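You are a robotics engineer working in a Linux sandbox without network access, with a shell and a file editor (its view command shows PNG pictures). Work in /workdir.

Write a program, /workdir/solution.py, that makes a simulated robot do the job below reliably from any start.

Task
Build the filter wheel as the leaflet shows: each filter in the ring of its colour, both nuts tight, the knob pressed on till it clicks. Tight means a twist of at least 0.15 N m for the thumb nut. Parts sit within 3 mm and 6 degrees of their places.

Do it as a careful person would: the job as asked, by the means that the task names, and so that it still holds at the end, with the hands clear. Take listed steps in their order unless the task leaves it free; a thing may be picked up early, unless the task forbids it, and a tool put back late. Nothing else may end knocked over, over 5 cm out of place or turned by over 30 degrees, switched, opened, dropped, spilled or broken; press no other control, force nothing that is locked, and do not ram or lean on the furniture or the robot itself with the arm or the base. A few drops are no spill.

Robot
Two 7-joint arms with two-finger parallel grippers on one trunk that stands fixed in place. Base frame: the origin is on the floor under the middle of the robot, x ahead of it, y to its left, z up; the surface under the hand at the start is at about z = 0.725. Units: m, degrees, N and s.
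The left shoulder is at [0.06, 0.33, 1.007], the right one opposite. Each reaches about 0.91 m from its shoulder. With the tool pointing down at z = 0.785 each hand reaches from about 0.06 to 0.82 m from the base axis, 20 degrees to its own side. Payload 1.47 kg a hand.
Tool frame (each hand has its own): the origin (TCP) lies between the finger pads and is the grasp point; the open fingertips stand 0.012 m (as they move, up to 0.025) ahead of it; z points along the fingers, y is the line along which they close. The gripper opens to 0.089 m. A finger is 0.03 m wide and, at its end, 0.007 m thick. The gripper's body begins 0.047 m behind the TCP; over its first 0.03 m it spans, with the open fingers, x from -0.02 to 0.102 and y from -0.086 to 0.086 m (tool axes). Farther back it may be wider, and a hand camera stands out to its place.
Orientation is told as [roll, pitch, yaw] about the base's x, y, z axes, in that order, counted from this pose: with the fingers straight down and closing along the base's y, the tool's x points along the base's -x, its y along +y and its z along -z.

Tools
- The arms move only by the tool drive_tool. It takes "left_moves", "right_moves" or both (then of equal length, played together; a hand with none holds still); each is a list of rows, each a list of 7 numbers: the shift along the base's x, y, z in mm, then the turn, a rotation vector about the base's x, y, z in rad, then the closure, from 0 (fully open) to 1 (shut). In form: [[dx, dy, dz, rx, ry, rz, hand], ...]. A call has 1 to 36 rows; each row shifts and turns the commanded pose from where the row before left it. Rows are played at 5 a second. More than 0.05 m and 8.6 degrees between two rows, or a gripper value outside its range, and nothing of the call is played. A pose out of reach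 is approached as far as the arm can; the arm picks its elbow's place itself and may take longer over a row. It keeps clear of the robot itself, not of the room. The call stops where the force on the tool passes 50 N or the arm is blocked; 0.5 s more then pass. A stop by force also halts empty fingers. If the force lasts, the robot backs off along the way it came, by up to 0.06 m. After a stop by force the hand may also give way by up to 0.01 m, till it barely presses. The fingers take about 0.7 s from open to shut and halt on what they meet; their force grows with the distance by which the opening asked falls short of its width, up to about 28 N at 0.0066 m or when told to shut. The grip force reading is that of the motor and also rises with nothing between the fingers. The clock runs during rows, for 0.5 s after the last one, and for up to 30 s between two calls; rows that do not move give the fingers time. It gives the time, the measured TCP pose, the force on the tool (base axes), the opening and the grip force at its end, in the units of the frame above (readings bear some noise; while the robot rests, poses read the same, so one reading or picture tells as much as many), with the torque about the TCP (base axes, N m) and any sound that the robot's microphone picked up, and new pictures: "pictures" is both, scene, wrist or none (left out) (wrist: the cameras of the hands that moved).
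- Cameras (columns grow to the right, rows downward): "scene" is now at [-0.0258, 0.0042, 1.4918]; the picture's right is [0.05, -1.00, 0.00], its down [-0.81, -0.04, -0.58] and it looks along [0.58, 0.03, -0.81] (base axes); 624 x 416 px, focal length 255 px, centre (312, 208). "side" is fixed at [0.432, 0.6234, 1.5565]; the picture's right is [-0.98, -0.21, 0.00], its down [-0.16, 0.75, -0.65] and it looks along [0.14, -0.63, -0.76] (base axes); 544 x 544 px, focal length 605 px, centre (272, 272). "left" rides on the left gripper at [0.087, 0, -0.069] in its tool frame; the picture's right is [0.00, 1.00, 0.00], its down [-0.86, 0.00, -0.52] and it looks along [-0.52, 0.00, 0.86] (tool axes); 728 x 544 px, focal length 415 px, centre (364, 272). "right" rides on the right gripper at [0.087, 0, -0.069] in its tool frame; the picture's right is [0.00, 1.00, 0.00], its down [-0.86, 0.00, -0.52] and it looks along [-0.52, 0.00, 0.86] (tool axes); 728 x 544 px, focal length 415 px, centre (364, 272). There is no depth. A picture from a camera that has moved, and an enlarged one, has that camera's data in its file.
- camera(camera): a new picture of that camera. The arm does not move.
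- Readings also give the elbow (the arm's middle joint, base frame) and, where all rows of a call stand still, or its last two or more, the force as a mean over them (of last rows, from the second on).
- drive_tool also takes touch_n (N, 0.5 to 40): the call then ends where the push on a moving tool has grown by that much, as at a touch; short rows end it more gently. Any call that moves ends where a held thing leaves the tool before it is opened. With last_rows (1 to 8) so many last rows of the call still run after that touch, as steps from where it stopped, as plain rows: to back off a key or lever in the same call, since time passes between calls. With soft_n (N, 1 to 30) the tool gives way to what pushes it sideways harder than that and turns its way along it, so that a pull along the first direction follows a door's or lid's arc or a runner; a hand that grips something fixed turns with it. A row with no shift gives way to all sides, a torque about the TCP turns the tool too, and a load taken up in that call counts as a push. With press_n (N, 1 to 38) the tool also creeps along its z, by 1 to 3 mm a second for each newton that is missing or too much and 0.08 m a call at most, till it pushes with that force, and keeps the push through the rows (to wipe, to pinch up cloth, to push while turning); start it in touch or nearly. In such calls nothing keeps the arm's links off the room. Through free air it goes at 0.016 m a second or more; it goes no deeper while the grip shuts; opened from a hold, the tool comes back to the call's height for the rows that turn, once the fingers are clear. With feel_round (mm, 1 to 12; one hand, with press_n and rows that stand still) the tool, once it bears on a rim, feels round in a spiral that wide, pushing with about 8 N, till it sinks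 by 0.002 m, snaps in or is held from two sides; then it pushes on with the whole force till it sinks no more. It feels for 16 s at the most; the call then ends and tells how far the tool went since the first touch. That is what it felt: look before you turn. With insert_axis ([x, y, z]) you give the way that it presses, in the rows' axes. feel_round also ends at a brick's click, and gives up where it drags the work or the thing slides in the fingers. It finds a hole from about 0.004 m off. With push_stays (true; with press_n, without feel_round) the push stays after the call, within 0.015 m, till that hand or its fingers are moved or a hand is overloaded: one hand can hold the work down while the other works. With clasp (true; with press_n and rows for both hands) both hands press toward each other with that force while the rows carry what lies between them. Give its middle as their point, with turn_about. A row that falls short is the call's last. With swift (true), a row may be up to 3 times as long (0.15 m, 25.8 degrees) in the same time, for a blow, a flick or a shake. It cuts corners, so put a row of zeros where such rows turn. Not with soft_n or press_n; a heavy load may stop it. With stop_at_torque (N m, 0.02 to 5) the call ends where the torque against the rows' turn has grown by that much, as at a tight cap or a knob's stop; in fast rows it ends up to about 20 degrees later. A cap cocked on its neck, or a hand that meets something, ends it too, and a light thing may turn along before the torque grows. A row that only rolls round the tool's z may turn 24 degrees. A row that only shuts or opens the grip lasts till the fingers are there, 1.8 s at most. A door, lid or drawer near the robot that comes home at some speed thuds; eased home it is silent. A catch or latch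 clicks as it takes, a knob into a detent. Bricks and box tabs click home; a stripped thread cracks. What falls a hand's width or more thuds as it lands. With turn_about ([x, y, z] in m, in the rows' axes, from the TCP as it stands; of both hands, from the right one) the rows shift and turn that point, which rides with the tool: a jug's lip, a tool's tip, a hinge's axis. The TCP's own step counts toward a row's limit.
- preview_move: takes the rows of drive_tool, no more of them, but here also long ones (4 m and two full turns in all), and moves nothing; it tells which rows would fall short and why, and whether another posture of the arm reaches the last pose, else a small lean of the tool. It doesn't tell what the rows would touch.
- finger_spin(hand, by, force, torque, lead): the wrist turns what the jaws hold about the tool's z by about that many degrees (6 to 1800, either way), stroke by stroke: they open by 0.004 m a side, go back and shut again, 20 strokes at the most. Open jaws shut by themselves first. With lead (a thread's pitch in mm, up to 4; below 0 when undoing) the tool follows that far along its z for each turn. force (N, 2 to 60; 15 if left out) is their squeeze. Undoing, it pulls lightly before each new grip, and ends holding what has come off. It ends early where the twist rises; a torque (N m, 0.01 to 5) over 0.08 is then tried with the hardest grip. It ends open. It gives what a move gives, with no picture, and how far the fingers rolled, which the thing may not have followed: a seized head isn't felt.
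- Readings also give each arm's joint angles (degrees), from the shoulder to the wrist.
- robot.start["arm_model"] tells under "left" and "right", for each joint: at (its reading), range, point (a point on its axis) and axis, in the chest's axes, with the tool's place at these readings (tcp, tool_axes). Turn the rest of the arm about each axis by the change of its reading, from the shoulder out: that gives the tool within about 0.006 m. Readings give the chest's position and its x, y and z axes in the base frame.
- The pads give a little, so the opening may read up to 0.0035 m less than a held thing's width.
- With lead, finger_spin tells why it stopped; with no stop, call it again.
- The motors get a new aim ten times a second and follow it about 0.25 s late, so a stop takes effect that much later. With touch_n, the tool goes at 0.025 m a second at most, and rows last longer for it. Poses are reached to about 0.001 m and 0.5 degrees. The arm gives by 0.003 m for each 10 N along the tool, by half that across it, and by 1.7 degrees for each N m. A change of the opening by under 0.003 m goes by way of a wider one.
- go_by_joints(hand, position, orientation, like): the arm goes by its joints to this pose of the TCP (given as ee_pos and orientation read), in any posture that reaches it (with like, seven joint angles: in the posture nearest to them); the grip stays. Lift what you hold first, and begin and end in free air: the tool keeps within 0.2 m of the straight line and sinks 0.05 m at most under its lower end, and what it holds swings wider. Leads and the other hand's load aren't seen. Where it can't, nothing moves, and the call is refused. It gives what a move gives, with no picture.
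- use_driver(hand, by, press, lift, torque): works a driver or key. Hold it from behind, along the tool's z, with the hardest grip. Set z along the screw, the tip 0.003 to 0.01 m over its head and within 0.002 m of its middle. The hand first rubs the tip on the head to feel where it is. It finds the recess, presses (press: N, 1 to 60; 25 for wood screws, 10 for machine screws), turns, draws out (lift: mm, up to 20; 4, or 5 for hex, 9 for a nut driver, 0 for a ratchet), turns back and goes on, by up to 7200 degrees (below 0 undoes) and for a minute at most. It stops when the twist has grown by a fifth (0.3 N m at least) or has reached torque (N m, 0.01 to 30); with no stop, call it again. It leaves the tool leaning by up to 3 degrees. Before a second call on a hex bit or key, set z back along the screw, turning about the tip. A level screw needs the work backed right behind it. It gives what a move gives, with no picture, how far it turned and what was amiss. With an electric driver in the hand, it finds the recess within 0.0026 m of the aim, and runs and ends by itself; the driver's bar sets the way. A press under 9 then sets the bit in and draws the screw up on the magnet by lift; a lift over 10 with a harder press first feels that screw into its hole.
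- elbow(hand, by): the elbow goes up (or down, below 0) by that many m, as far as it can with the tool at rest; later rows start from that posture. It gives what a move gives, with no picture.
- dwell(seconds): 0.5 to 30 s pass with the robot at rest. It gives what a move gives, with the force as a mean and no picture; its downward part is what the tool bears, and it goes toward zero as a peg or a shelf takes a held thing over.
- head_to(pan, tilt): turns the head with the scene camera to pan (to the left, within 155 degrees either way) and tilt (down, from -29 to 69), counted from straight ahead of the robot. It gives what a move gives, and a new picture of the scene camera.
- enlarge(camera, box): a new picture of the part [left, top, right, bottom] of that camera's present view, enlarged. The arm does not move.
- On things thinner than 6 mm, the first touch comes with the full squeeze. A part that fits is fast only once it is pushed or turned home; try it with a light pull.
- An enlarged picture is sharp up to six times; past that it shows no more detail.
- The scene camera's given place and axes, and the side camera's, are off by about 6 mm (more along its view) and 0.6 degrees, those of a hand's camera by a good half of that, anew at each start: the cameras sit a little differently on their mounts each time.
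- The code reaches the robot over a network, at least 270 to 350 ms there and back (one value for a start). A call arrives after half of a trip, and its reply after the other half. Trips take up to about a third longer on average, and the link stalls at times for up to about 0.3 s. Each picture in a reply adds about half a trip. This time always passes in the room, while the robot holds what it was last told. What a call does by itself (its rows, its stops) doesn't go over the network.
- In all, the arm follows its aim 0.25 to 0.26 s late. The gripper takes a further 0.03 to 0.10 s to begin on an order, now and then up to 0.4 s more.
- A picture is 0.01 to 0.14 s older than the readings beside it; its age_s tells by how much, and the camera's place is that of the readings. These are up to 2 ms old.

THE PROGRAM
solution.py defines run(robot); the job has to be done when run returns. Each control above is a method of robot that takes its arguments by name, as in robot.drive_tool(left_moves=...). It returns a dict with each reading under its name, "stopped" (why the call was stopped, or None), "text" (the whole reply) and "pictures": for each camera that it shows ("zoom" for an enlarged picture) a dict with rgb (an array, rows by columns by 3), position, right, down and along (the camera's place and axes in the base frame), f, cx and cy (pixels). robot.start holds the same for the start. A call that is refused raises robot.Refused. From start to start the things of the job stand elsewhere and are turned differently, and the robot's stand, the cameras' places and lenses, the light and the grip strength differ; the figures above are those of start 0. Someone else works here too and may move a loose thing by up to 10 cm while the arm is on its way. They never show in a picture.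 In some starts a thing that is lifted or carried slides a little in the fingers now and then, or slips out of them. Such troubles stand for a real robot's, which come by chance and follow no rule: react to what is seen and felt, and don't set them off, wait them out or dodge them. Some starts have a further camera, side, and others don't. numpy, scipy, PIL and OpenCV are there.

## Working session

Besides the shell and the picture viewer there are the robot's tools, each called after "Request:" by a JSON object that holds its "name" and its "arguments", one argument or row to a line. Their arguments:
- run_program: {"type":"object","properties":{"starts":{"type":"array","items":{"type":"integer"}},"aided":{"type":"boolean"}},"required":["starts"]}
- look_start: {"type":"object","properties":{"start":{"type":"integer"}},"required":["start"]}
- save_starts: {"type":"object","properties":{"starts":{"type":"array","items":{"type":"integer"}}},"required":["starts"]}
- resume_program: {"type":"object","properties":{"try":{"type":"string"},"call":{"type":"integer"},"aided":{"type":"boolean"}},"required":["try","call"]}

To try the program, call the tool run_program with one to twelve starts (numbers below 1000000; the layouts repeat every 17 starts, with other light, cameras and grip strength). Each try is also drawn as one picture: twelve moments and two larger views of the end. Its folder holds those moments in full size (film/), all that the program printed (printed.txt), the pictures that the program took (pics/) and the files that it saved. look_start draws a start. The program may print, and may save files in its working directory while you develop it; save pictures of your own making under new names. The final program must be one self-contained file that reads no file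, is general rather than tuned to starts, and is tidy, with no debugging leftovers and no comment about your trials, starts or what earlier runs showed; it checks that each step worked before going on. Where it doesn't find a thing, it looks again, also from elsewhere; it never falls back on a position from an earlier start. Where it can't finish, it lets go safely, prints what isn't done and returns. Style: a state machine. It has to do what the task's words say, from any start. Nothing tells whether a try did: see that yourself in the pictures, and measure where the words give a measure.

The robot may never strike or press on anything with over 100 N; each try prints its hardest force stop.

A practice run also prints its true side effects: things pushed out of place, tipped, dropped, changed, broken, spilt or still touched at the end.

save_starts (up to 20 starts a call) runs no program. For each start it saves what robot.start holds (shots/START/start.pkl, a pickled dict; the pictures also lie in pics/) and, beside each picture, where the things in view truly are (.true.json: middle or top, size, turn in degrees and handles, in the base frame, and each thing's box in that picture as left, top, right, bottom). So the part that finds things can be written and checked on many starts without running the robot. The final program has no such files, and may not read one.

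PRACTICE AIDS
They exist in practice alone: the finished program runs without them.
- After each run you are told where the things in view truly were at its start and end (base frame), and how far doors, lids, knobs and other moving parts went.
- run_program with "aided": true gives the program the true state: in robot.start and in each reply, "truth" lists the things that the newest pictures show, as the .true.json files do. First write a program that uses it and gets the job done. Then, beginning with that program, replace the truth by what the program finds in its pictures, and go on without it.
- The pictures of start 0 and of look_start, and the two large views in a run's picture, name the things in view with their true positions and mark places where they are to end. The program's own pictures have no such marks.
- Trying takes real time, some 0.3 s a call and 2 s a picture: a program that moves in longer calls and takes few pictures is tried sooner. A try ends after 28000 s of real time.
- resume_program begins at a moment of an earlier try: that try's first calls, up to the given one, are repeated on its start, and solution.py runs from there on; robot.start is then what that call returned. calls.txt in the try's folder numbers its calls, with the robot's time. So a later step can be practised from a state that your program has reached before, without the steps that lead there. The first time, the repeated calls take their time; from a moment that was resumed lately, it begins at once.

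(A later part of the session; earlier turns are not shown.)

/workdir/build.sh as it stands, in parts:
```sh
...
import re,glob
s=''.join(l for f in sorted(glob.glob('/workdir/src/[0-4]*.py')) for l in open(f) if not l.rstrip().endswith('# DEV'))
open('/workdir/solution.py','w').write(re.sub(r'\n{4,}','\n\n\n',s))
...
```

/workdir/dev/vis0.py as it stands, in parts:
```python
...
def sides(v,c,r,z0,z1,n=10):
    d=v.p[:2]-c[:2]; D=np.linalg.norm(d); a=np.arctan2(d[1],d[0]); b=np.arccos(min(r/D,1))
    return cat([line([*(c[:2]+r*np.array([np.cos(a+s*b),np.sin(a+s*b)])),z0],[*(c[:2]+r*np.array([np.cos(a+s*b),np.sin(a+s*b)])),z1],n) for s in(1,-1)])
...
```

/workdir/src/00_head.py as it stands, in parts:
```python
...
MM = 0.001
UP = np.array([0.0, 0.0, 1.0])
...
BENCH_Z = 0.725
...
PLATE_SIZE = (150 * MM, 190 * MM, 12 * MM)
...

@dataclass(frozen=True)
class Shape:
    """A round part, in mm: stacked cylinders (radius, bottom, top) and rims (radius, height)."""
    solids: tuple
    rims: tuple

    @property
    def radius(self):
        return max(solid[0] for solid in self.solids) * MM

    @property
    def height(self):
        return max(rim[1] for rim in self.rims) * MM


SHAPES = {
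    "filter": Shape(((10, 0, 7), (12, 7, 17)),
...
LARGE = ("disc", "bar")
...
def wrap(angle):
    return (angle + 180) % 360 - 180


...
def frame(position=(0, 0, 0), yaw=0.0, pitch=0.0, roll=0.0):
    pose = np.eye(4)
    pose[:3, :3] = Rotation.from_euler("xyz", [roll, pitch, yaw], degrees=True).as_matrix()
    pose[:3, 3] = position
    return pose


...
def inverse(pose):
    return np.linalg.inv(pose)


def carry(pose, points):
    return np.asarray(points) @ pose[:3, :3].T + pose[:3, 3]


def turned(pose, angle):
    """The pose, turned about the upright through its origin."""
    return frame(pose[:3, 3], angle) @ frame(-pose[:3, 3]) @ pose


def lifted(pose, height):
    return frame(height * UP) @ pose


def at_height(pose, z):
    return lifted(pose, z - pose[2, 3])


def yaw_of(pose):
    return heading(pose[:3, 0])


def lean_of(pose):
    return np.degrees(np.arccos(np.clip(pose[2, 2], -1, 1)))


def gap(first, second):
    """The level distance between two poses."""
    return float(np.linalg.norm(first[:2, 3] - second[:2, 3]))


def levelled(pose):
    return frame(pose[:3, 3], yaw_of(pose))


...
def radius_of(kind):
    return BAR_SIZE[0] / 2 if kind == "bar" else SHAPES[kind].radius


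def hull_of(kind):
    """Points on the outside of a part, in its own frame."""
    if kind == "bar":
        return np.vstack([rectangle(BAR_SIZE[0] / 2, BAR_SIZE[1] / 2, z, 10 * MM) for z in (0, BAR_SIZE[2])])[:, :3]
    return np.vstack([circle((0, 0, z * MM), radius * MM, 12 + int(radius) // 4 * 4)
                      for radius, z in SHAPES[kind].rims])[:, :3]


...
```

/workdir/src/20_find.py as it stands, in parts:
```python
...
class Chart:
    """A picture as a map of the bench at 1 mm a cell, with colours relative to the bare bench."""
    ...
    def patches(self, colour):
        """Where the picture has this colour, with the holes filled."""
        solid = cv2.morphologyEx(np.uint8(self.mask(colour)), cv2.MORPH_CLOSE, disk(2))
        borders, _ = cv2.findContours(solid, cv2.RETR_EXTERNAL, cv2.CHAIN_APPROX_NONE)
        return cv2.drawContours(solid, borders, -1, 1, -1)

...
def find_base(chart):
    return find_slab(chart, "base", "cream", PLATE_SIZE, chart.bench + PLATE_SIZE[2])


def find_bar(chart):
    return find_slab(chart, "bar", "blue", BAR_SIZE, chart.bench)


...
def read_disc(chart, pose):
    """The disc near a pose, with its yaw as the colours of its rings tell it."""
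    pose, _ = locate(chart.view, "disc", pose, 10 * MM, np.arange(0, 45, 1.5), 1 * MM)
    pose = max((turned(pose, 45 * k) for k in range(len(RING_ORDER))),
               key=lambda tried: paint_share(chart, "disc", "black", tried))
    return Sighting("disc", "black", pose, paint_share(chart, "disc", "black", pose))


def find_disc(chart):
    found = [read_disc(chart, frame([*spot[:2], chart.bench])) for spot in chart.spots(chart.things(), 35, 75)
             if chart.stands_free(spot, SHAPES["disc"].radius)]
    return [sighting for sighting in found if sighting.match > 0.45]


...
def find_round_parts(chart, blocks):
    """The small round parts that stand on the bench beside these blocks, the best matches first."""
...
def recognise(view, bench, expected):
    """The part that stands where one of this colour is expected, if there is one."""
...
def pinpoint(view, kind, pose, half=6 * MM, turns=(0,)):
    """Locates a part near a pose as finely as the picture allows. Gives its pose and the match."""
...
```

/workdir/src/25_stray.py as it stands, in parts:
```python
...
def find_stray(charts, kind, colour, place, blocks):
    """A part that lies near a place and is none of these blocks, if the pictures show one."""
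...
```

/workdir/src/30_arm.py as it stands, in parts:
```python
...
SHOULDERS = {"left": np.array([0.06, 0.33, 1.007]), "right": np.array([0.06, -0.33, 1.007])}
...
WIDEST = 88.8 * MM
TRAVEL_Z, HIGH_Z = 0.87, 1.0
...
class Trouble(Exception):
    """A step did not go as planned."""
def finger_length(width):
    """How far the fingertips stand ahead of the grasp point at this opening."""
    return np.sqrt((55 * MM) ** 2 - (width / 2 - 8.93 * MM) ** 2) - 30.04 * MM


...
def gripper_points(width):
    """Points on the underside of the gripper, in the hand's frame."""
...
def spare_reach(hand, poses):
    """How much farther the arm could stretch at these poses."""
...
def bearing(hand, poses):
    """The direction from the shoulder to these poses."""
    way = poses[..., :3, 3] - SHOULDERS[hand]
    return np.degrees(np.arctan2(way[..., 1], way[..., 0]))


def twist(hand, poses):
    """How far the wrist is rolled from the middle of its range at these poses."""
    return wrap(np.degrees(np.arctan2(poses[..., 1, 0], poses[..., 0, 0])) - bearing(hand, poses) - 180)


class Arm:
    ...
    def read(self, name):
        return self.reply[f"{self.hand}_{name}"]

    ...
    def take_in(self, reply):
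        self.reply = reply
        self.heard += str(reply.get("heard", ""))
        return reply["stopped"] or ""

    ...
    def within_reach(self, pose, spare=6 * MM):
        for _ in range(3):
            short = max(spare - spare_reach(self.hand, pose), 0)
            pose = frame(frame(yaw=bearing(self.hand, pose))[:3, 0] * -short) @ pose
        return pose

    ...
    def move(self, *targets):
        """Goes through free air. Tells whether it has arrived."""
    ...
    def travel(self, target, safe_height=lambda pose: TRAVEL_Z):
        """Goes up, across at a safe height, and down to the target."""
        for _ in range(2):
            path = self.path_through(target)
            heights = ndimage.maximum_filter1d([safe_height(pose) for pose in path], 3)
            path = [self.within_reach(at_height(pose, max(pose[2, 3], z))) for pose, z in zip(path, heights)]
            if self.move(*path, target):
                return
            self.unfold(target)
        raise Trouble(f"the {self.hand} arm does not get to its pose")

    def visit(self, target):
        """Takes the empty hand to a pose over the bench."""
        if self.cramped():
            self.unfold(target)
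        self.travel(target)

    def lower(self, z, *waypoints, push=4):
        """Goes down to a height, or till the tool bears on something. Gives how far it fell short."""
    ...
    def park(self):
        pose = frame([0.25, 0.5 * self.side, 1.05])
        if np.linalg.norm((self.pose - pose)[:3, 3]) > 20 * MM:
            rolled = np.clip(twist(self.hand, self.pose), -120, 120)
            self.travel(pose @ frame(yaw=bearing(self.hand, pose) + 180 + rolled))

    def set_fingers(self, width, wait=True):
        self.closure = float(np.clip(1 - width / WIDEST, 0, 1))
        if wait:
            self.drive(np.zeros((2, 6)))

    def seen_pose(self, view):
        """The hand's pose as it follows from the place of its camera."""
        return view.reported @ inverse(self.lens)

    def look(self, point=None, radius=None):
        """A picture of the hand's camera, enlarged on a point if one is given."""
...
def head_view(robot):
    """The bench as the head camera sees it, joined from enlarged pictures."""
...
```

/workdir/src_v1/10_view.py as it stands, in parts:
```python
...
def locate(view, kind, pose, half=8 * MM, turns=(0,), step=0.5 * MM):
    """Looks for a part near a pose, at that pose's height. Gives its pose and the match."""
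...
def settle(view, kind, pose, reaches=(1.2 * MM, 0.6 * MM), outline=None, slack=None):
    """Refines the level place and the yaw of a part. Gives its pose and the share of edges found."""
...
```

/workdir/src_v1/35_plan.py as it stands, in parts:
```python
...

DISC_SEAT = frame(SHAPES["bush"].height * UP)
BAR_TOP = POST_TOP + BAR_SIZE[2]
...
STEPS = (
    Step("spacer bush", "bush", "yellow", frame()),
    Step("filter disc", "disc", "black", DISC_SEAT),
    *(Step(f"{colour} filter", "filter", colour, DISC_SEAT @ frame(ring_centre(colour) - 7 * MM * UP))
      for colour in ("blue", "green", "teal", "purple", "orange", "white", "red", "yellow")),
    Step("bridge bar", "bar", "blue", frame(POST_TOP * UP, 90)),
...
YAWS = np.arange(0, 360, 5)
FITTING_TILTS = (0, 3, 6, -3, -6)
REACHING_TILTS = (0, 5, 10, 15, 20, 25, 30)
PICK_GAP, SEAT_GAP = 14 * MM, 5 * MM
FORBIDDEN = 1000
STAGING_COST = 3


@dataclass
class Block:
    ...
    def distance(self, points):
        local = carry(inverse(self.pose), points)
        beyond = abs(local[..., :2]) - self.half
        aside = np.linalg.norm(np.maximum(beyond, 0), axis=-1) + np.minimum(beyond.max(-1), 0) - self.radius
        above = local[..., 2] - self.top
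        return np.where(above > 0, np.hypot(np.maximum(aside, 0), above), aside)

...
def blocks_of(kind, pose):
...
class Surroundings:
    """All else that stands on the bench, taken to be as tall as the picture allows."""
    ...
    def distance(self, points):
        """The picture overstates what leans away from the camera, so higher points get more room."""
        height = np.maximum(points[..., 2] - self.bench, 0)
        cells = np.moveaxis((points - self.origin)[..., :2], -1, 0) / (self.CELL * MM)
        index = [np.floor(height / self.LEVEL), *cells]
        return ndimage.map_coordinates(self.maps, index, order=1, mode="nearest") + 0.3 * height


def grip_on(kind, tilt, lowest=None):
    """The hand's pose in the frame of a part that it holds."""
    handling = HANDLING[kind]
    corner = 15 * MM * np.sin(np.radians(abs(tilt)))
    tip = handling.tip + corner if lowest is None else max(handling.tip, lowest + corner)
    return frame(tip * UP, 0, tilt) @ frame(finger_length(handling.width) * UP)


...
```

```bash
cd /workdir; cat > w/ed.py <<'P'
def sub(path, pairs):
    s=open(path).read()
    for a,b in pairs:
        assert s.count(a)==1,(path,a,s.count(a))
        s=s.replace(a,b)
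    open(path,'w').write(s)
def between(path,a,b,new):
    s=open(path).read(); i=s.index(a); j=s.index(b,i) if b else len(s)
    open(path,'w').write(s[:i]+new+s[j:])
H,W,F,S,A,P,J=['/workdir/src/'+n for n in '00_head.py 10_view.py 20_find.py 25_stray.py 30_arm.py 35_plan.py 40_job.py'.split()]
P
python3 - <<'E'
exec(open('w/ed.py').read())
sub(A,[('''            heights = ndimage.maximum_filter1d([safe_height(pose) for pose in path], 3)
            path = [self.within_reach(at_height(pose, max(pose[2, 3], z))) for pose, z in zip(path, heights)]
''','''            heights = ndimage.maximum_filter1d([safe_height(pose) for pose in path], 3)
            heights = np.maximum(heights, np.linspace(path[0][2, 3], target[2, 3], len(path)))
            path = [self.within_reach(at_height(pose, z)) for pose, z in zip(path, heights)]
''')])
between(P,'@dataclass(frozen=True)\nclass Handling','DISC_SEAT =','''@dataclass(frozen=True)
class Handling:
    """The width that is gripped and the heights between which the part has it, the fingertips'
    height over its foot, and the height over its seat at which it first meets its counterpart."""
    width: float
    low: float
    high: float
    tip: float
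    mouth: float


HANDLING = {kind: Handling(*np.multiply(sizes, MM)) for kind, sizes in {
    "bush": (25, 0, 12, 4, 66), "disc": (28, 8, 26, 13, 54), "filter": (24, 7, 17, 10, 7),
    "bar": (32, 0, 10, 3, 24), "nut": (25.5, 4.5, 15, 7, 12), "knob": (32, 0, 19, 7, 14)}.items()}

''')
sub(P,[('''FITTING_TILTS = (0, 3, 6, -3, -6)
REACHING_TILTS = (0, 5, 10, 15, 20, 25, 30)
''','''SPINS = np.array([frame(yaw=yaw) for yaw in YAWS])
FITTING_TILTS = (0, 3, 6, -3, -6)
UPRIGHT = 5
'''),
('''STAGING_COST = 3
''','''STAGING_COST = 3
CARRY_HEIGHT = 42 * MM
''')])
between(P,'def grip_on(',None,'''def grip_on(kind, tilt, tip=None):
    """The hand's pose in the frame of an upright part that it holds."""
    handling = HANDLING[kind]
    tip = (tip or handling.tip) + 15 * MM * np.sin(np.radians(abs(tilt)))
    return frame(tip * UP, 0, tilt) @ frame(finger_length(handling.width) * UP)


def pose_costs(hand, poses, width, blocks, surroundings):
    """How awkward each of these poses is for a hand with this opening."""
    spare, rolled = spare_reach(hand, poses), abs(twist(hand, poses))
    cost = np.exp(-np.maximum(spare, 0) / (15 * MM)) + np.exp((spare - 0.45) / 0.02) + 0.3 * (rolled / 140) ** 4
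    leaning = np.degrees(np.arccos(np.clip(poses[:, 2, 2], -1, 1)))
    cost += FORBIDDEN * ((spare < 6 * MM) | (rolled + leaning > 165) | (rolled > 140) | (leaning > 62))
    open_to = cost < FORBIDDEN
    if not open_to.any():
        return cost
    points = gripper_points(width) @ poses[open_to, :3, :3].transpose(0, 2, 1) + poses[open_to, None, :3, 3]
    extra = FORBIDDEN * (points[..., 2].min(1) < surroundings.bench + 1.5 * MM)
    room = surroundings.distance(points).min(1)
    extra = extra + 2 * np.exp(-np.maximum(room, 0) / (8 * MM)) + np.maximum(-room, 0) / (4 * MM)
    for block in blocks:
        if block.distance(poses[:, :3, 3]).min() < 0.14:
            room = block.distance(points).min(1)
            extra += np.exp(-np.maximum(room, 0) / (3 * MM)) + FORBIDDEN * (room < 0.5 * MM)
    cost[open_to] += extra
    return cost


@dataclass
class Plan:
    """A grip, in the part's frame, and where the part goes: onto its seat, turned by so much, or
    to a pose on the bench from which it is taken again."""
    cost: float
    hand: str
    grip: np.ndarray
    turn: float = 0.0
    spot: np.ndarray = None


def fitting_plans(kind, pose, seat, blocks, surroundings):
    """Ways to take an upright part straight to its seat."""
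    width, across = HANDLING[kind].width, YAWS % 180 == 0
    for hand, tilt in itertools.product(SHOULDERS, (0,) if kind in ("nut", "knob") else FITTING_TILTS):
        grip = grip_on(kind, tilt)
        total = (pose_costs(hand, pose @ SPINS @ grip, width + PICK_GAP, blocks, surroundings)[:, None]
                 + pose_costs(hand, seat @ SPINS @ grip, width + SEAT_GAP, blocks, surroundings))
        if kind == "bar":
            total += FORBIDDEN * ~(across[:, None] & across)
        if kind == "disc":
            total += FORBIDDEN * (YAWS[:, None] != YAWS)
        first, second = np.unravel_index(np.argmin(total), total.shape)
        yield Plan(total[first, second] + 0.06 * abs(tilt), hand, SPINS[first] @ grip, YAWS[second] - YAWS[first])


def relay_grips(kind, lean):
    """Grips on a part that leans so far, each with its cost and a pose in which the part can be
    let go over the bench: about upright, or on its side if it cannot be turned that far."""
    handling, hull = HANDLING[kind], hull_of(kind)
    middle = (handling.low + handling.high) / 2 * UP
    band = np.linspace(handling.low, handling.high, 21)[:, None] * UP
    rests = [(0, 0.0)] + [(side * pitch, cost) for side in (-1, 1) if lean > UPRIGHT and kind not in LARGE
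                          for pitch, cost in ((8, 0.3), (16, 0.8), (90, 5.0), (98, 5.6))]
    rests = [(frame(pitch=pitch) @ frame(-middle), cost) for pitch, cost in rests]
    rests = [(lifted(rest, -carry(rest, hull)[:, 2].min()), cost) for rest, cost in rests]
    for pitch in range(-180, 180, 5):
        if abs(abs(pitch) - lean) > 40:
            continue
        for across, depth in itertools.product(np.arange(-12, 13, 3) * MM, np.arange(-2, 7, 2) * MM):
            tip = frame(middle, 0, pitch) @ frame([across, 0, -depth])
            on_pad = carry(inverse(tip), band)
            inside = np.minimum(on_pad[:, 2], 15 * MM - abs(on_pad[:, 0])).max()
            if inside < 2.5 * MM:
                continue
            grip = tip @ frame(finger_length(handling.width) * UP)
            for rest, cost in rests:
                drop = max(2.5 * MM - carry(rest @ grip, gripper_points(handling.width))[:, 2].min(), 0)
                if drop < 7 * MM and lean_of(rest @ grip) < 62:
                    cost += 6 * np.exp(-inside / (2 * MM)) + (drop / (4 * MM)) ** 2 + 20 * abs(across)
                    yield cost + 0.02 * abs(abs(pitch) - lean) + 0.01 * lean_of(rest @ grip), grip, lifted(rest, drop)


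def relay_plan(kind, pose, spot, blocks, surroundings):
    """The easiest way to take a part as it lies and to set it down on a spot."""
    width, best = HANDLING[kind].width, Plan(FORBIDDEN, None, None)
    body = blocks_of(kind, pose)[:1] if kind == "disc" else []
    for cost, grip, rest in sorted(relay_grips(kind, lean_of(pose)), key=lambda option: option[0]):
        for hand in SHOULDERS if STAGING_COST + cost < best.cost else ():
            poses = pose @ SPINS @ grip
            picking = pose_costs(hand, poses, width + PICK_GAP, blocks + body, surroundings)
            picking += 4 * abs(poses[:, 2, 1]) + FORBIDDEN * (kind == "bar") * (YAWS % 180 != 0)
            if STAGING_COST + cost + picking.min() < best.cost:
                placing = pose_costs(hand, spot @ SPINS @ rest @ grip, width + PICK_GAP, blocks, surroundings)
                total = STAGING_COST + cost + picking.min() + placing.min()
                if total < best.cost:
                    spin = SPINS[picking.argmin()]
                    best = Plan(total, hand, spin @ grip, spot=spot @ SPINS[placing.argmin()] @ rest @ inverse(spin))
    return best


def free_spot(kind, near, blocks, surroundings):
    """A place on the bench with room all round, where both hands reach."""
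    grid = np.mgrid[0.36:0.62:0.01, -0.3:0.3:0.01].reshape(2, -1).T
    points = np.c_[grid, np.full(len(grid), surroundings.bench + 2 * MM)]
    room = np.min([thing.distance(points) for thing in (surroundings, *blocks)], axis=0) - radius_of(kind)
    spots = np.array([frame([*xy, surroundings.bench]) for xy in grid])
    spare = np.min([spare_reach(hand, lifted(spots, 0.1)) for hand in SHOULDERS], axis=0)
    score = (np.minimum(room, 45 * MM) + np.minimum(spare - 50 * MM, 0)
             - 0.04 * np.linalg.norm(grid - near[:2, 3], axis=1))
    return spots[np.argmax(score)]


def make_plan(kind, pose, seat, blocks, surroundings):
    """The easiest way to bring a part from its pose to its seat, or nearer to it."""
    upright = lean_of(pose) < UPRIGHT
    plans = list(fitting_plans(kind, levelled(pose), seat, blocks, surroundings)) if upright else []
    if all(plan.cost > STAGING_COST for plan in plans):
        spot = free_spot(kind, seat if upright else pose, blocks, surroundings)
        if gap(spot, pose) > 30 * MM or not upright:
            plans.append(relay_plan(kind, pose, spot, blocks, surroundings))
    plan = min(plans, key=lambda option: option.cost)
    if plan.cost >= FORBIDDEN:
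        raise Trouble(f"no hand can get at the {kind}")
    return plan


def carrying_height(pose, load, blocks, surroundings):
    """The height at which a hand with its load, given as points in its frame, clears everything."""
    points = carry(pose, load)
    for rise in surroundings.bench + np.arange(CARRY_HEIGHT, 0.125, 6 * MM) - points[:, 2].min():
        if all(thing.distance(points + rise * UP).min() > 11 * MM for thing in (surroundings, *blocks)):
            break
    return pose[2, 3] + rise


def viewpoints(hand, place, blocks, surroundings):
    """Three poses from which a hand's camera sees a place from different sides."""
    centre = frame([*place[:2], surroundings.bench + 10 * MM])
    rigs = [np.array([centre @ frame(yaw=bearing(hand, centre), pitch=-tilt) @ frame(yaw=180 + rolled)
                      @ frame([-30 * MM, 0, height]) for rolled in (-115, 0, 115)])
            for height in (0.145, 0.22) for tilt in (0, 12, 24, 36)]
    costs = [pose_costs(hand, rig, WIDEST, blocks, surroundings).sum() + 0.3 * k for k, rig in enumerate(rigs)]
    return min(costs), hand, rigs[np.argmin(costs)]


''')
E
cat > src/40_job.py <<'E'
# ------------------------------------------------------------------------------------ the job

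State = enum.Enum("State", "CALIBRATE SURVEY SEARCH PLAN APPROACH GRIP STAGE INSERT TIGHTEN PRESS "
                           "RELEASE VERIFY SQUARE RECOVER LEAVE DONE")

# Wrist roll, tilt, and offset from the base in mm.
CALIBRATION_VIEWS = ((-125, 0, -60, 50), (-90, 0, 20, -50), (-10, 25, -40, -50),
                     (10, 25, 0, 50), (90, 0, 20, 50), (125, 0, -60, -50))
SWEEP = [(x, y) for x in (0.34, 0.52, 0.70) for y in (-0.45, -0.27, -0.09, 0.09, 0.27, 0.45)]
NUT_TORQUE, NUT_PITCH = 0.25, 1.0
DISC_YAW_ALLOWED = {"filter": 8.0, "bar": 1.2}
MOST_TROUBLES, MOST_PLANS = 8, 20


def note(*a): print(*[np.round(x, 2).tolist() if isinstance(x, (float, np.floating, np.ndarray)) else x for x in a])  # DEV


class Job:
    def __init__(self, robot):
        self.robot = robot
        self.arms = {hand: Arm(robot, hand) for hand in SHOULDERS}
        self.base = self.head_error = self.chart = self.surroundings = None
        self.loose = []
        self.done = 0
        self.disc_yaw = 0.0
        self.arm = None
        self.begin_step()

    def begin_step(self):
        self.part = self.route = None
        self.hold = None  # the part's pose in the hand, while it is held
        self.floor = None  # the hand's height when the part is home
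        self.lost = None  # where the part was last known to be, while it has to be searched for
        self.fitted = False
        self.troubles = self.plans = self.squarings = 0

    def run(self):
        state = State.CALIBRATE
        while state is not State.DONE:
            try:
                state = getattr(self, state.name.lower())()
            except (Trouble, self.robot.Refused) as trouble:
                print(f"{state.name.lower()}: {trouble}")
                self.troubles += 1
                if state is State.LEAVE:
                    break
                state = State.RECOVER if self.troubles <= MOST_TROUBLES else State.LEAVE
        left = ", ".join(step.name for step in STEPS[self.done:])
        print(f"Not done: {left}." if left else "The filter wheel is built.")

    # What is known of the bench

    @property
    def step(self):
        return STEPS[self.done]

    @property
    def bench(self):
        return self.base[2, 3] - PLATE_SIZE[2]

    def seat_of(self, step, base):
        rides = step.kind == "filter"
        return base @ frame(yaw=self.disc_yaw * rides) @ step.seat

    def built(self):
        return blocks_of("base", self.base) + [
            block for step in STEPS[:self.done] for block in blocks_of(step.kind, self.seat_of(step, self.base))]

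    def obstacles(self):
        return self.built() + [block for other in self.loose if other is not self.part
                               for block in blocks_of(other.kind, other.pose)]

    def is_wanted(self, sighting):
        return (sighting.kind, sighting.colour) == (self.step.kind, self.step.colour)

    def forget_part(self):
        self.loose = [other for other in self.loose if other is not self.part]
        self.part = None

    def as_seen(self, pose):
        """A pose as the camera of the working hand has it."""
        return self.arm.base @ inverse(self.base) @ pose

    def take_arm(self, hand):
        for other in self.arms.values():
            if other.hand != hand:
                other.park()
        self.arm = self.arms.get(hand)

    # Looking

    def calibrate(self):
        self.take_arm(None)
        found = find_base(Chart(head_view(self.robot), BENCH_Z))
        if not found:
            raise Trouble("the base is not in sight")
        rough = found[0].pose
        for hand, arm in self.arms.items():
            self.take_arm(hand)
            arm.set_fingers(WIDEST, wait=False)
            views = []
            for rolled, tilt, *offset in CALIBRATION_VIEWS:
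                place = rough[:3, 3] + np.array([*offset, 134]) * MM
                arm.visit(arm.within_reach(frame(place, bearing(hand, rough) + 180 + rolled, tilt), 15 * MM))
                views.append(arm.look())
            arm.mount, arm.base, share = calibrate(views, rough)
            note(hand, arm.mount[:3] / MM, np.degrees(arm.mount[3:]), arm.base[:3, 3] / MM, yaw_of(arm.base), share)  # DEV
            if share < 0.45:
                raise Trouble(f"the {hand} camera does not make out the base")
        left, right = (arm.base for arm in self.arms.values())
        self.base = frame((left + right)[:3, 3] / 2, yaw_of(left + right))
        self.head_error = rough @ inverse(self.base)
        return State.SURVEY

    def survey(self):
        self.take_arm(None)
        view = head_view(self.robot)
        view.pose = inverse(self.head_error) @ view.pose
        self.chart = chart = Chart(view, self.bench)
        wanted = [(step.kind, step.colour) for step in STEPS[self.done:]]
        found = (find_disc(chart) if ("disc", "black") in wanted else []) + find_bar(chart)
        large = [block for sighting in found for block in blocks_of(sighting.kind, sighting.pose)]
        self.loose, self.part = [], None
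        for sighting in found + find_round_parts(chart, self.built() + large):
            if (sighting.kind, sighting.colour) in wanted:
                wanted.remove((sighting.kind, sighting.colour))
                self.loose.append(sighting)
        note("survey: missing", wanted, "least", min(s.match for s in self.loose) if self.loose else 0)  # DEV
        self.surroundings = Surroundings(chart, self.obstacles())
        return State.PLAN

    def inspect(self, place):
        """The wanted part, if it lies anyhow near this place."""
        blocks = self.obstacles()
        cost, hand, poses = min((viewpoints(hand, place, blocks, self.surroundings) for hand in self.arms),
                                key=lambda option: option[0])
        if cost >= FORBIDDEN:
            return None
        self.take_arm(hand)
        arm, charts = self.arm, []
        arm.set_fingers(WIDEST, wait=False)
        for pose in poses:
            arm.visit(pose)
            view = arm.look()
            view.pose = self.base @ inverse(arm.base) @ view.pose
            charts.append(Chart(view, self.bench, (place[0] - 0.22, place[0] + 0.22, place[1] - 0.22, place[1] + 0.22)))
        self.dump(charts, place, blocks)  # DEV
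        return find_stray(charts, self.step.kind, self.step.colour, place, blocks)

    def dump(self, *a): pass  # DEV

    def search(self):
        """Looks where the part was lost, where the head sees its colour, and then all over the bench."""
        step, seat = self.step, self.seat_of(self.step, self.base)
        last = (seat if self.lost is None else self.lost)[:2, 3]
        self.loose = [other for other in self.loose if not self.is_wanted(other)]
        spots = self.chart.spots(self.chart.patches(step.colour), *((30, 75) if step.kind == "disc" else (5, 21)))
        spots = [spot[:2] for spot in spots if all(gap(frame(spot), other.pose) > 20 * MM for other in self.loose)]
        places = [last] if self.lost is not None else []
        for group in (spots, SWEEP):
            places += sorted(group, key=lambda place: np.linalg.norm(place - last))
        visited = []
        for place in places:
            if any(np.linalg.norm(np.subtract(place, other)) < 60 * MM for other in visited):
                continue
            visited.append(place)
            found = self.inspect(place)
            if found and np.linalg.norm(found.pose[:2, 3] - place) > 70 * MM:
                found = self.inspect(found.pose[:2, 3])
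            if found:
                return self.take_up(found, seat)
        raise Trouble(f"the {step.name} is nowhere to be seen")

    def take_up(self, found, seat):
        note("  found", found.pose[:3, 3] / MM, "lean", lean_of(found.pose), found.match)  # DEV
        self.lost, self.part = None, None
        if lean_of(found.pose) < UPRIGHT:
            found.pose = levelled(found.pose)
            if found.kind == "disc":
                self.arm.visit(self.arm.within_reach(at_height(levelled(self.arm.pose), TRAVEL_Z)))
                x, y = found.pose[:2, 3]
                chart = Chart(self.arm.look(), self.bench, (x - 0.22, x + 0.22, y - 0.22, y + 0.22))
                found.pose = frame(found.pose[:3, 3], yaw_of(read_disc(chart, self.as_seen(found.pose)).pose))
            home = np.linalg.norm((found.pose - seat)[:3, 3]) < 2.5 * MM
            if home and (self.fitted or found.kind not in ("nut", "knob")):
                return self.finish_step(found.pose)
        self.loose.append(found)
        self.surroundings = Surroundings(self.chart, self.obstacles())
        return State.PLAN

    # Fetching

    def plan(self):
        if self.done == len(STEPS):
            return State.LEAVE
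        step, options = self.step, []
        if abs(self.disc_yaw) > DISC_YAW_ALLOWED.get(step.kind, 180) and self.squarings < 3:
            return State.SQUARE
        if self.lost is not None or not any(map(self.is_wanted, self.loose)):
            return State.SEARCH
        self.plans += 1
        if self.plans > MOST_PLANS:
            return State.LEAVE
        for self.part in filter(self.is_wanted, self.loose):
            options.append((make_plan(step.kind, self.part.pose, self.seat_of(step, self.base),
                                      self.obstacles(), self.surroundings), self.part))
        self.route, self.part = min(options, key=lambda option: option[0].cost)
        self.fitted = False
        note("==", step.name, self.route.hand, self.route.cost, "tilt", lean_of(self.part.pose @ self.route.grip), self.route.spot is not None and ("staged at", np.round(self.route.spot[:3, 3], 3).tolist(), "lean", round(lean_of(self.route.spot)), "hand", round(lean_of(self.route.spot @ self.route.grip))) or "", max(a.reply["time"] for a in self.arms.values()))  # DEV
        return State.APPROACH

    def approach(self):
        self.take_arm(self.route.hand)
        arm, part, handling = self.arm, self.part, HANDLING[self.step.kind]
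        arm.set_fingers(handling.width + PICK_GAP, wait=False)
        arm.visit(lifted(part.pose @ self.route.grip, 42 * MM - handling.tip))
        if not part.close_up:
            seen = recognise(arm.look(), arm.base[2, 3] - PLATE_SIZE[2], part)
            if seen is None or seen.kind != part.kind:
                self.lost = part.pose
                raise Trouble(f"the {self.step.name} is not where it was")
            note(" seen", (seen.pose - part.pose)[:2, 3] / MM, seen.match)  # DEV
            part.pose = at_height(seen.pose, self.bench)
        return State.GRIP

    def grip(self):
        arm, part, handling = self.arm, self.part, HANDLING[self.step.kind]
        target = part.pose @ self.route.grip
        self.lost = part.pose
        if arm.lower(target[2, 3], at_height(target, arm.pose[2, 3] - 10 * MM), push=5) > 2.5 * MM:
            raise Trouble(f"the fingers met something at the {self.step.name}")
        arm.set_fingers(0)
        if abs(arm.width - handling.width) > (3 if self.route.spot is None else 5) * MM:
            raise Trouble(f"the fingers did not get the {self.step.name}")
        if lean_of(part.pose) >= UPRIGHT:
            self.hold = inverse(arm.pose) @ part.pose
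            self.hold[1, 3] = inverse(self.route.grip)[1, 3]
            note(" grip", arm.width / MM, (self.hold - inverse(self.route.grip))[:3, 3] / MM)  # DEV
        else:
            view = self.look_at_held(part.pose)
            pose, match = pinpoint(view, part.kind, lifted(part.pose, (arm.base - self.base)[2, 3]),
                                   turns=(-2, -1, 0, 1, 2) if part.kind in LARGE else (0,))
            note(" grip", arm.width / MM, (inverse(arm.seen_pose(view)) @ pose - inverse(self.route.grip))[:3, 3] / MM, match)  # DEV
            if match < 0.25:
                raise Trouble(f"the {self.step.name} does not show between the fingers")
            self.hold = inverse(arm.seen_pose(view)) @ pose
        self.lost = None
        return State.INSERT if self.route.spot is None else State.STAGE

    def look_at_held(self, pose):
        if self.step.kind in LARGE:
            return self.arm.look()
        return self.arm.look(pose[:3, 3] + 5 * MM * UP, 36 * MM)

    def holding(self):
        return self.hold is not None and self.arm.closure == 1 and self.arm.width > 8 * MM

    def carry_to(self, target):
        load = np.vstack([gripper_points(HANDLING[self.step.kind].width), carry(self.hold, hull_of(self.step.kind))])
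        blocks = self.obstacles()
        self.arm.travel(target, lambda pose: carrying_height(pose, load, blocks, self.surroundings))
        if not self.holding():
            raise Trouble(f"the {self.step.name} slipped out of the fingers")

    def stage(self):
        """Sets the part down on the bench, to be taken again with a better grip."""
        arm, part = self.arm, self.part
        target = self.route.spot @ inverse(self.hold)
        self.carry_to(lifted(target, 14 * MM))
        standing = lean_of(part.pose) < UPRIGHT and not part.close_up
        short = arm.lower(target[2, 3] - 1.5 * MM * standing)
        note(" staged", short / MM, (arm.pose - target)[:3, 3] / MM, arm.read("joint angles"))  # DEV
        part.pose = at_height(levelled(arm.pose @ self.hold), self.bench)
        self.let_go(PICK_GAP)
        if not standing:
            self.lost = part.pose
        return State.PLAN

    def let_go(self, opening):
        self.arm.set_fingers(HANDLING[self.step.kind].width + opening)
        self.hold = None
        self.arm.rise(32 * MM)

    # Fitting

    def find_seat(self, view):
        """The seat as this hand sees it. A filter's seat goes with the disc, which can turn."""
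        seat = self.step.seat @ frame(yaw=self.route.turn)
        if self.step.kind != "filter":
            return self.arm.base @ seat
        return self.track_disc(view) @ inverse(DISC_SEAT) @ seat

    def track_disc(self, view):
        expected = self.arm.base @ frame(yaw=self.disc_yaw) @ DISC_SEAT
        pose, match = locate(view, "disc", expected, 0.5 * MM, np.arange(-12, 12.1, 0.5))
        pose, share = settle(view, "disc", pose, (0.8 * MM, 0.4 * MM), slack=(0.5 * MM, 0.5 * MM, 0.1))
        self.disc_yaw = wrap(yaw_of(pose) - yaw_of(self.arm.base))
        note("  disc", (pose - expected)[:2, 3] / MM, self.disc_yaw, match, share)  # DEV
        return pose

    def insert(self):
        arm, step, handling = self.arm, self.step, HANDLING[self.step.kind]
        seat = self.seat_of(step, arm.base) @ frame(yaw=self.route.turn)
        hover = lifted(seat, handling.mouth + 7 * MM)
        if gap(arm.pose @ self.hold, seat) > 2.5 * MM:
            self.carry_to(hover @ inverse(self.hold))
        arm.heard = ""
        for attempt in range(4):
            view = self.look_at_held(arm.pose @ self.hold)
            expected = arm.seen_pose(view) @ self.hold
            held, match = pinpoint(view, step.kind, expected, turns=np.arange(-4, 4.1) if step.kind in LARGE else (0,))
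            note(" insert", attempt, "slid", (inverse(expected) @ held)[:3, 3] / MM, match)  # DEV
            if match < 0.25:
                raise Trouble(f"the {step.name} has shifted in the fingers")
            seat = self.find_seat(view)
            self.floor = arm.pose[2, 3] - (held - seat)[2, 3]
            aligned = at_height(seat, held[2, 3]) @ inverse(held) @ arm.pose
            short = arm.lower(self.floor - 1 * MM, aligned) - 1 * MM
            note("   off", (held - seat)[:3, 3] / MM, "short", short / MM, arm.force)  # DEV
            if step.kind in ("nut", "knob") and short < handling.mouth - 3 * MM:
                return State.TIGHTEN if step.kind == "nut" else State.PRESS
            if short < 2.5 * MM:
                return State.RELEASE
            arm.rise(max(handling.mouth + 3 * MM - short, 3 * MM))
        raise Trouble(f"the {step.name} does not go into its seat")

    def tighten(self):
        arm = self.arm
        self.hold, self.lost = None, self.seat_of(self.step, self.base)
        for _ in range(6):
            stopped = arm.take_in(self.robot.finger_spin(hand=arm.hand, by=1800, lead=NUT_PITCH, torque=NUT_TORQUE))
            note(" spin", (arm.pose[2, 3] - self.floor) / MM, arm.reply.get("fingers rolled"), stopped[:40])  # DEV
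            if "rose to the torque" in stopped:
                return State.RELEASE
            if stopped or arm.pose[2, 3] < self.floor - 4 * MM:
                break
        raise Trouble(f"the {self.step.name} does not get tight")

    def press(self):
        arm = self.arm
        for push in (12, 20, 30):
            note(" press", push, (arm.pose[2, 3] - self.floor) / MM, arm.force, arm.heard)  # DEV
            if "snap" not in arm.heard:
                arm.lower(self.floor - 6 * MM, push=push)
        if "snap" not in arm.heard:
            raise Trouble("the knob does not click")
        return State.RELEASE

    def release(self):
        self.fitted, self.lost = True, self.seat_of(self.step, self.base)
        self.let_go(SEAT_GAP)
        return State.VERIFY

    def verify(self):
        step, view = self.step, self.arm.look()
        seat = self.find_seat(view)
        pose, match = pinpoint(view, step.kind, seat, turns=np.arange(-8, 8.1) if step.kind == "disc" else (0,))
        note(" verify", (pose - seat)[:2, 3] / MM, wrap(yaw_of(pose) - yaw_of(seat)), match)  # DEV
        if match < 0.35 or gap(pose, seat) > 1.6 * MM:
            raise Trouble(f"the {step.name} does not seem to sit in its place")
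        return self.finish_step(pose)

    def finish_step(self, pose):
        if self.step.kind == "disc":
            self.disc_yaw = wrap(yaw_of(pose) - yaw_of(self.base))
        self.forget_part()
        self.done += 1
        self.begin_step()
        return State.PLAN

    def square(self):
        """Turns the disc by its hub till the white ring faces the mark."""
        self.squarings += 1
        self.part, width = None, HANDLING["disc"].width
        poses = self.base @ DISC_SEAT @ SPINS @ grip_on("disc", 0, 20.5 * MM)
        swing = float(np.clip(self.disc_yaw, -90, 90))
        costs = {hand: sum(pose_costs(hand, frame(self.base[:3, 3], turn) @ frame(-self.base[:3, 3]) @ poses,
                                      width + 8 * MM, self.obstacles(), self.surroundings) for turn in (0, -swing))
                 for hand in self.arms}
        self.take_arm(min(costs, key=lambda hand: costs[hand].min()))
        arm = self.arm
        target = self.as_seen(poses[costs[arm.hand].argmin()])
        arm.set_fingers(width + 8 * MM, wait=False)
        arm.visit(lifted(target, 20 * MM))
        if arm.lower(target[2, 3], at_height(target, arm.pose[2, 3] - 5 * MM)) > 2.5 * MM:
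            raise Trouble("the fingers met something at the disc's hub")
        arm.set_fingers(0)
        for _ in range(4):
            arm.move(turned(arm.pose, -swing))
            self.disc_yaw -= swing
            self.track_disc(arm.look())
            swing = self.disc_yaw
            if not 0.5 < abs(swing) < 15:
                break
        arm.set_fingers(width + 8 * MM)
        arm.rise(25 * MM)
        self.track_disc(arm.look())
        return State.PLAN

    # Getting out of trouble

    def recover(self):
        arm = self.arm
        if arm: note("RECOVER at", arm.pose[:3, 3], arm.width / MM, arm.force, arm.reply["time"])  # DEV
        if self.holding():
            blocks = self.obstacles()
            if self.route.spot is None or self.troubles > 1:
                spot = free_spot(self.step.kind, arm.pose, blocks, self.surroundings)
                rest = self.route.grip if self.route.spot is None else at_height(self.route.spot, 0) @ self.route.grip
                self.route.spot = self.set_down_pose(spot, blocks)
            self.part.close_up = True
            return State.STAGE
        if self.hold is not None:
            self.hold, self.lost = None, arm.pose
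        if arm:
            arm.set_fingers(arm.width + SEAT_GAP)
        return State.SURVEY if self.base is not None else State.CALIBRATE

    def leave(self):
        if self.holding():
            self.arm.lower(self.bench)
            self.let_go(SEAT_GAP)
        self.take_arm(None)
        return State.DONE


def run(robot):
    Job(robot).run()
E
python3 - <<'E'
exec(open('/workdir/w/ed.py').read())
between(J,'''        if self.holding():
            blocks = self.obstacles()''','''        if self.hold is not None:
            self.hold, self.lost''','''        if self.holding():
            kind, blocks = self.step.kind, self.obstacles()
            rest = frame() if self.route.spot is None else frame([0, 0, -self.bench] - self.route.spot[:3, 3] * (1 - UP)) @ self.route.spot
            poses = free_spot(kind, arm.pose, blocks, self.surroundings) @ SPINS @ rest
            costs = pose_costs(arm.hand, poses @ self.route.grip, HANDLING[kind].width + PICK_GAP, blocks, self.surroundings)
            self.route.spot = poses[costs.argmin()]
            self.part.close_up = True
            return State.STAGE
''')
E
./build.sh; cat w/t3.py
```

```text
1711 solution.py
exec(open('w/t2.py').read().split("if __name__")[0])
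for d in sum((sorted(glob.glob(a)) for a in sys.argv[1:]),[]):
    n=int(d.split('start')[1]); v=stitch(tiles(d)); ch=Chart(v,.725); b=find_base(ch)[0]
    tb=frame([round((b.pose[0,3]-.585)/.05)*.05+.585,round((b.pose[1,3]-.02)/.05)*.05+.02,.737])
    v.pose=tb@inverse(b.pose)@v.pose; ch=Chart(v,.725)
    F=find_disc(ch)+find_bar(ch)+find_round_parts(ch,[]); loose=[]
    for s in STEPS: loose.append(next(f for f in F if (f.kind,f.colour)==(s.kind,s.colour) and not any(f is l for l in loose)))
    built=blocks_of('base',tb); sur=Surroundings(ch,built+[k for l in loose for k in blocks_of(l.kind,l.pose)])
    img=np.uint8(np.clip((sur.maps<0).sum(0)*20+(sur.maps[0]<0)*15,0,255))[::-1,::-1]; cv2.imwrite('w/m.png',cv2.resize(img,None,fx=2,fy=2))
    t0=time.time(); print(n,tb[:2,3],end=': ')
    for i,s in enumerate(STEPS):
        bl=built+[k for l in loose[i+1:] for k in blocks_of(l.kind,l.pose)]; pose=loose[i].pose
        for _ in range(2):
            p=make_plan(s.kind,pose,seat:=tb@s.seat,bl,sur)
            tg=seat if p.spot is None else p.spot
            print(f"{s.name[:3] if s.kind=='filter' else s.kind}:{p.hand[0]}{p.cost:.1f} t{lean_of(p.grip):.0f} {twist(p.hand,pose@p.grip):.0f}>{twist(p.hand,tg@frame(yaw=p.turn)@p.grip):.0f}"+('' if p.spot is None else f' via{p.spot[:2,3]}'),end=' | ')
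            if p.spot is None: break
            pose=p.spot
        built+=blocks_of(s.kind,seat)
    print(round(time.time()-t0,1))
```

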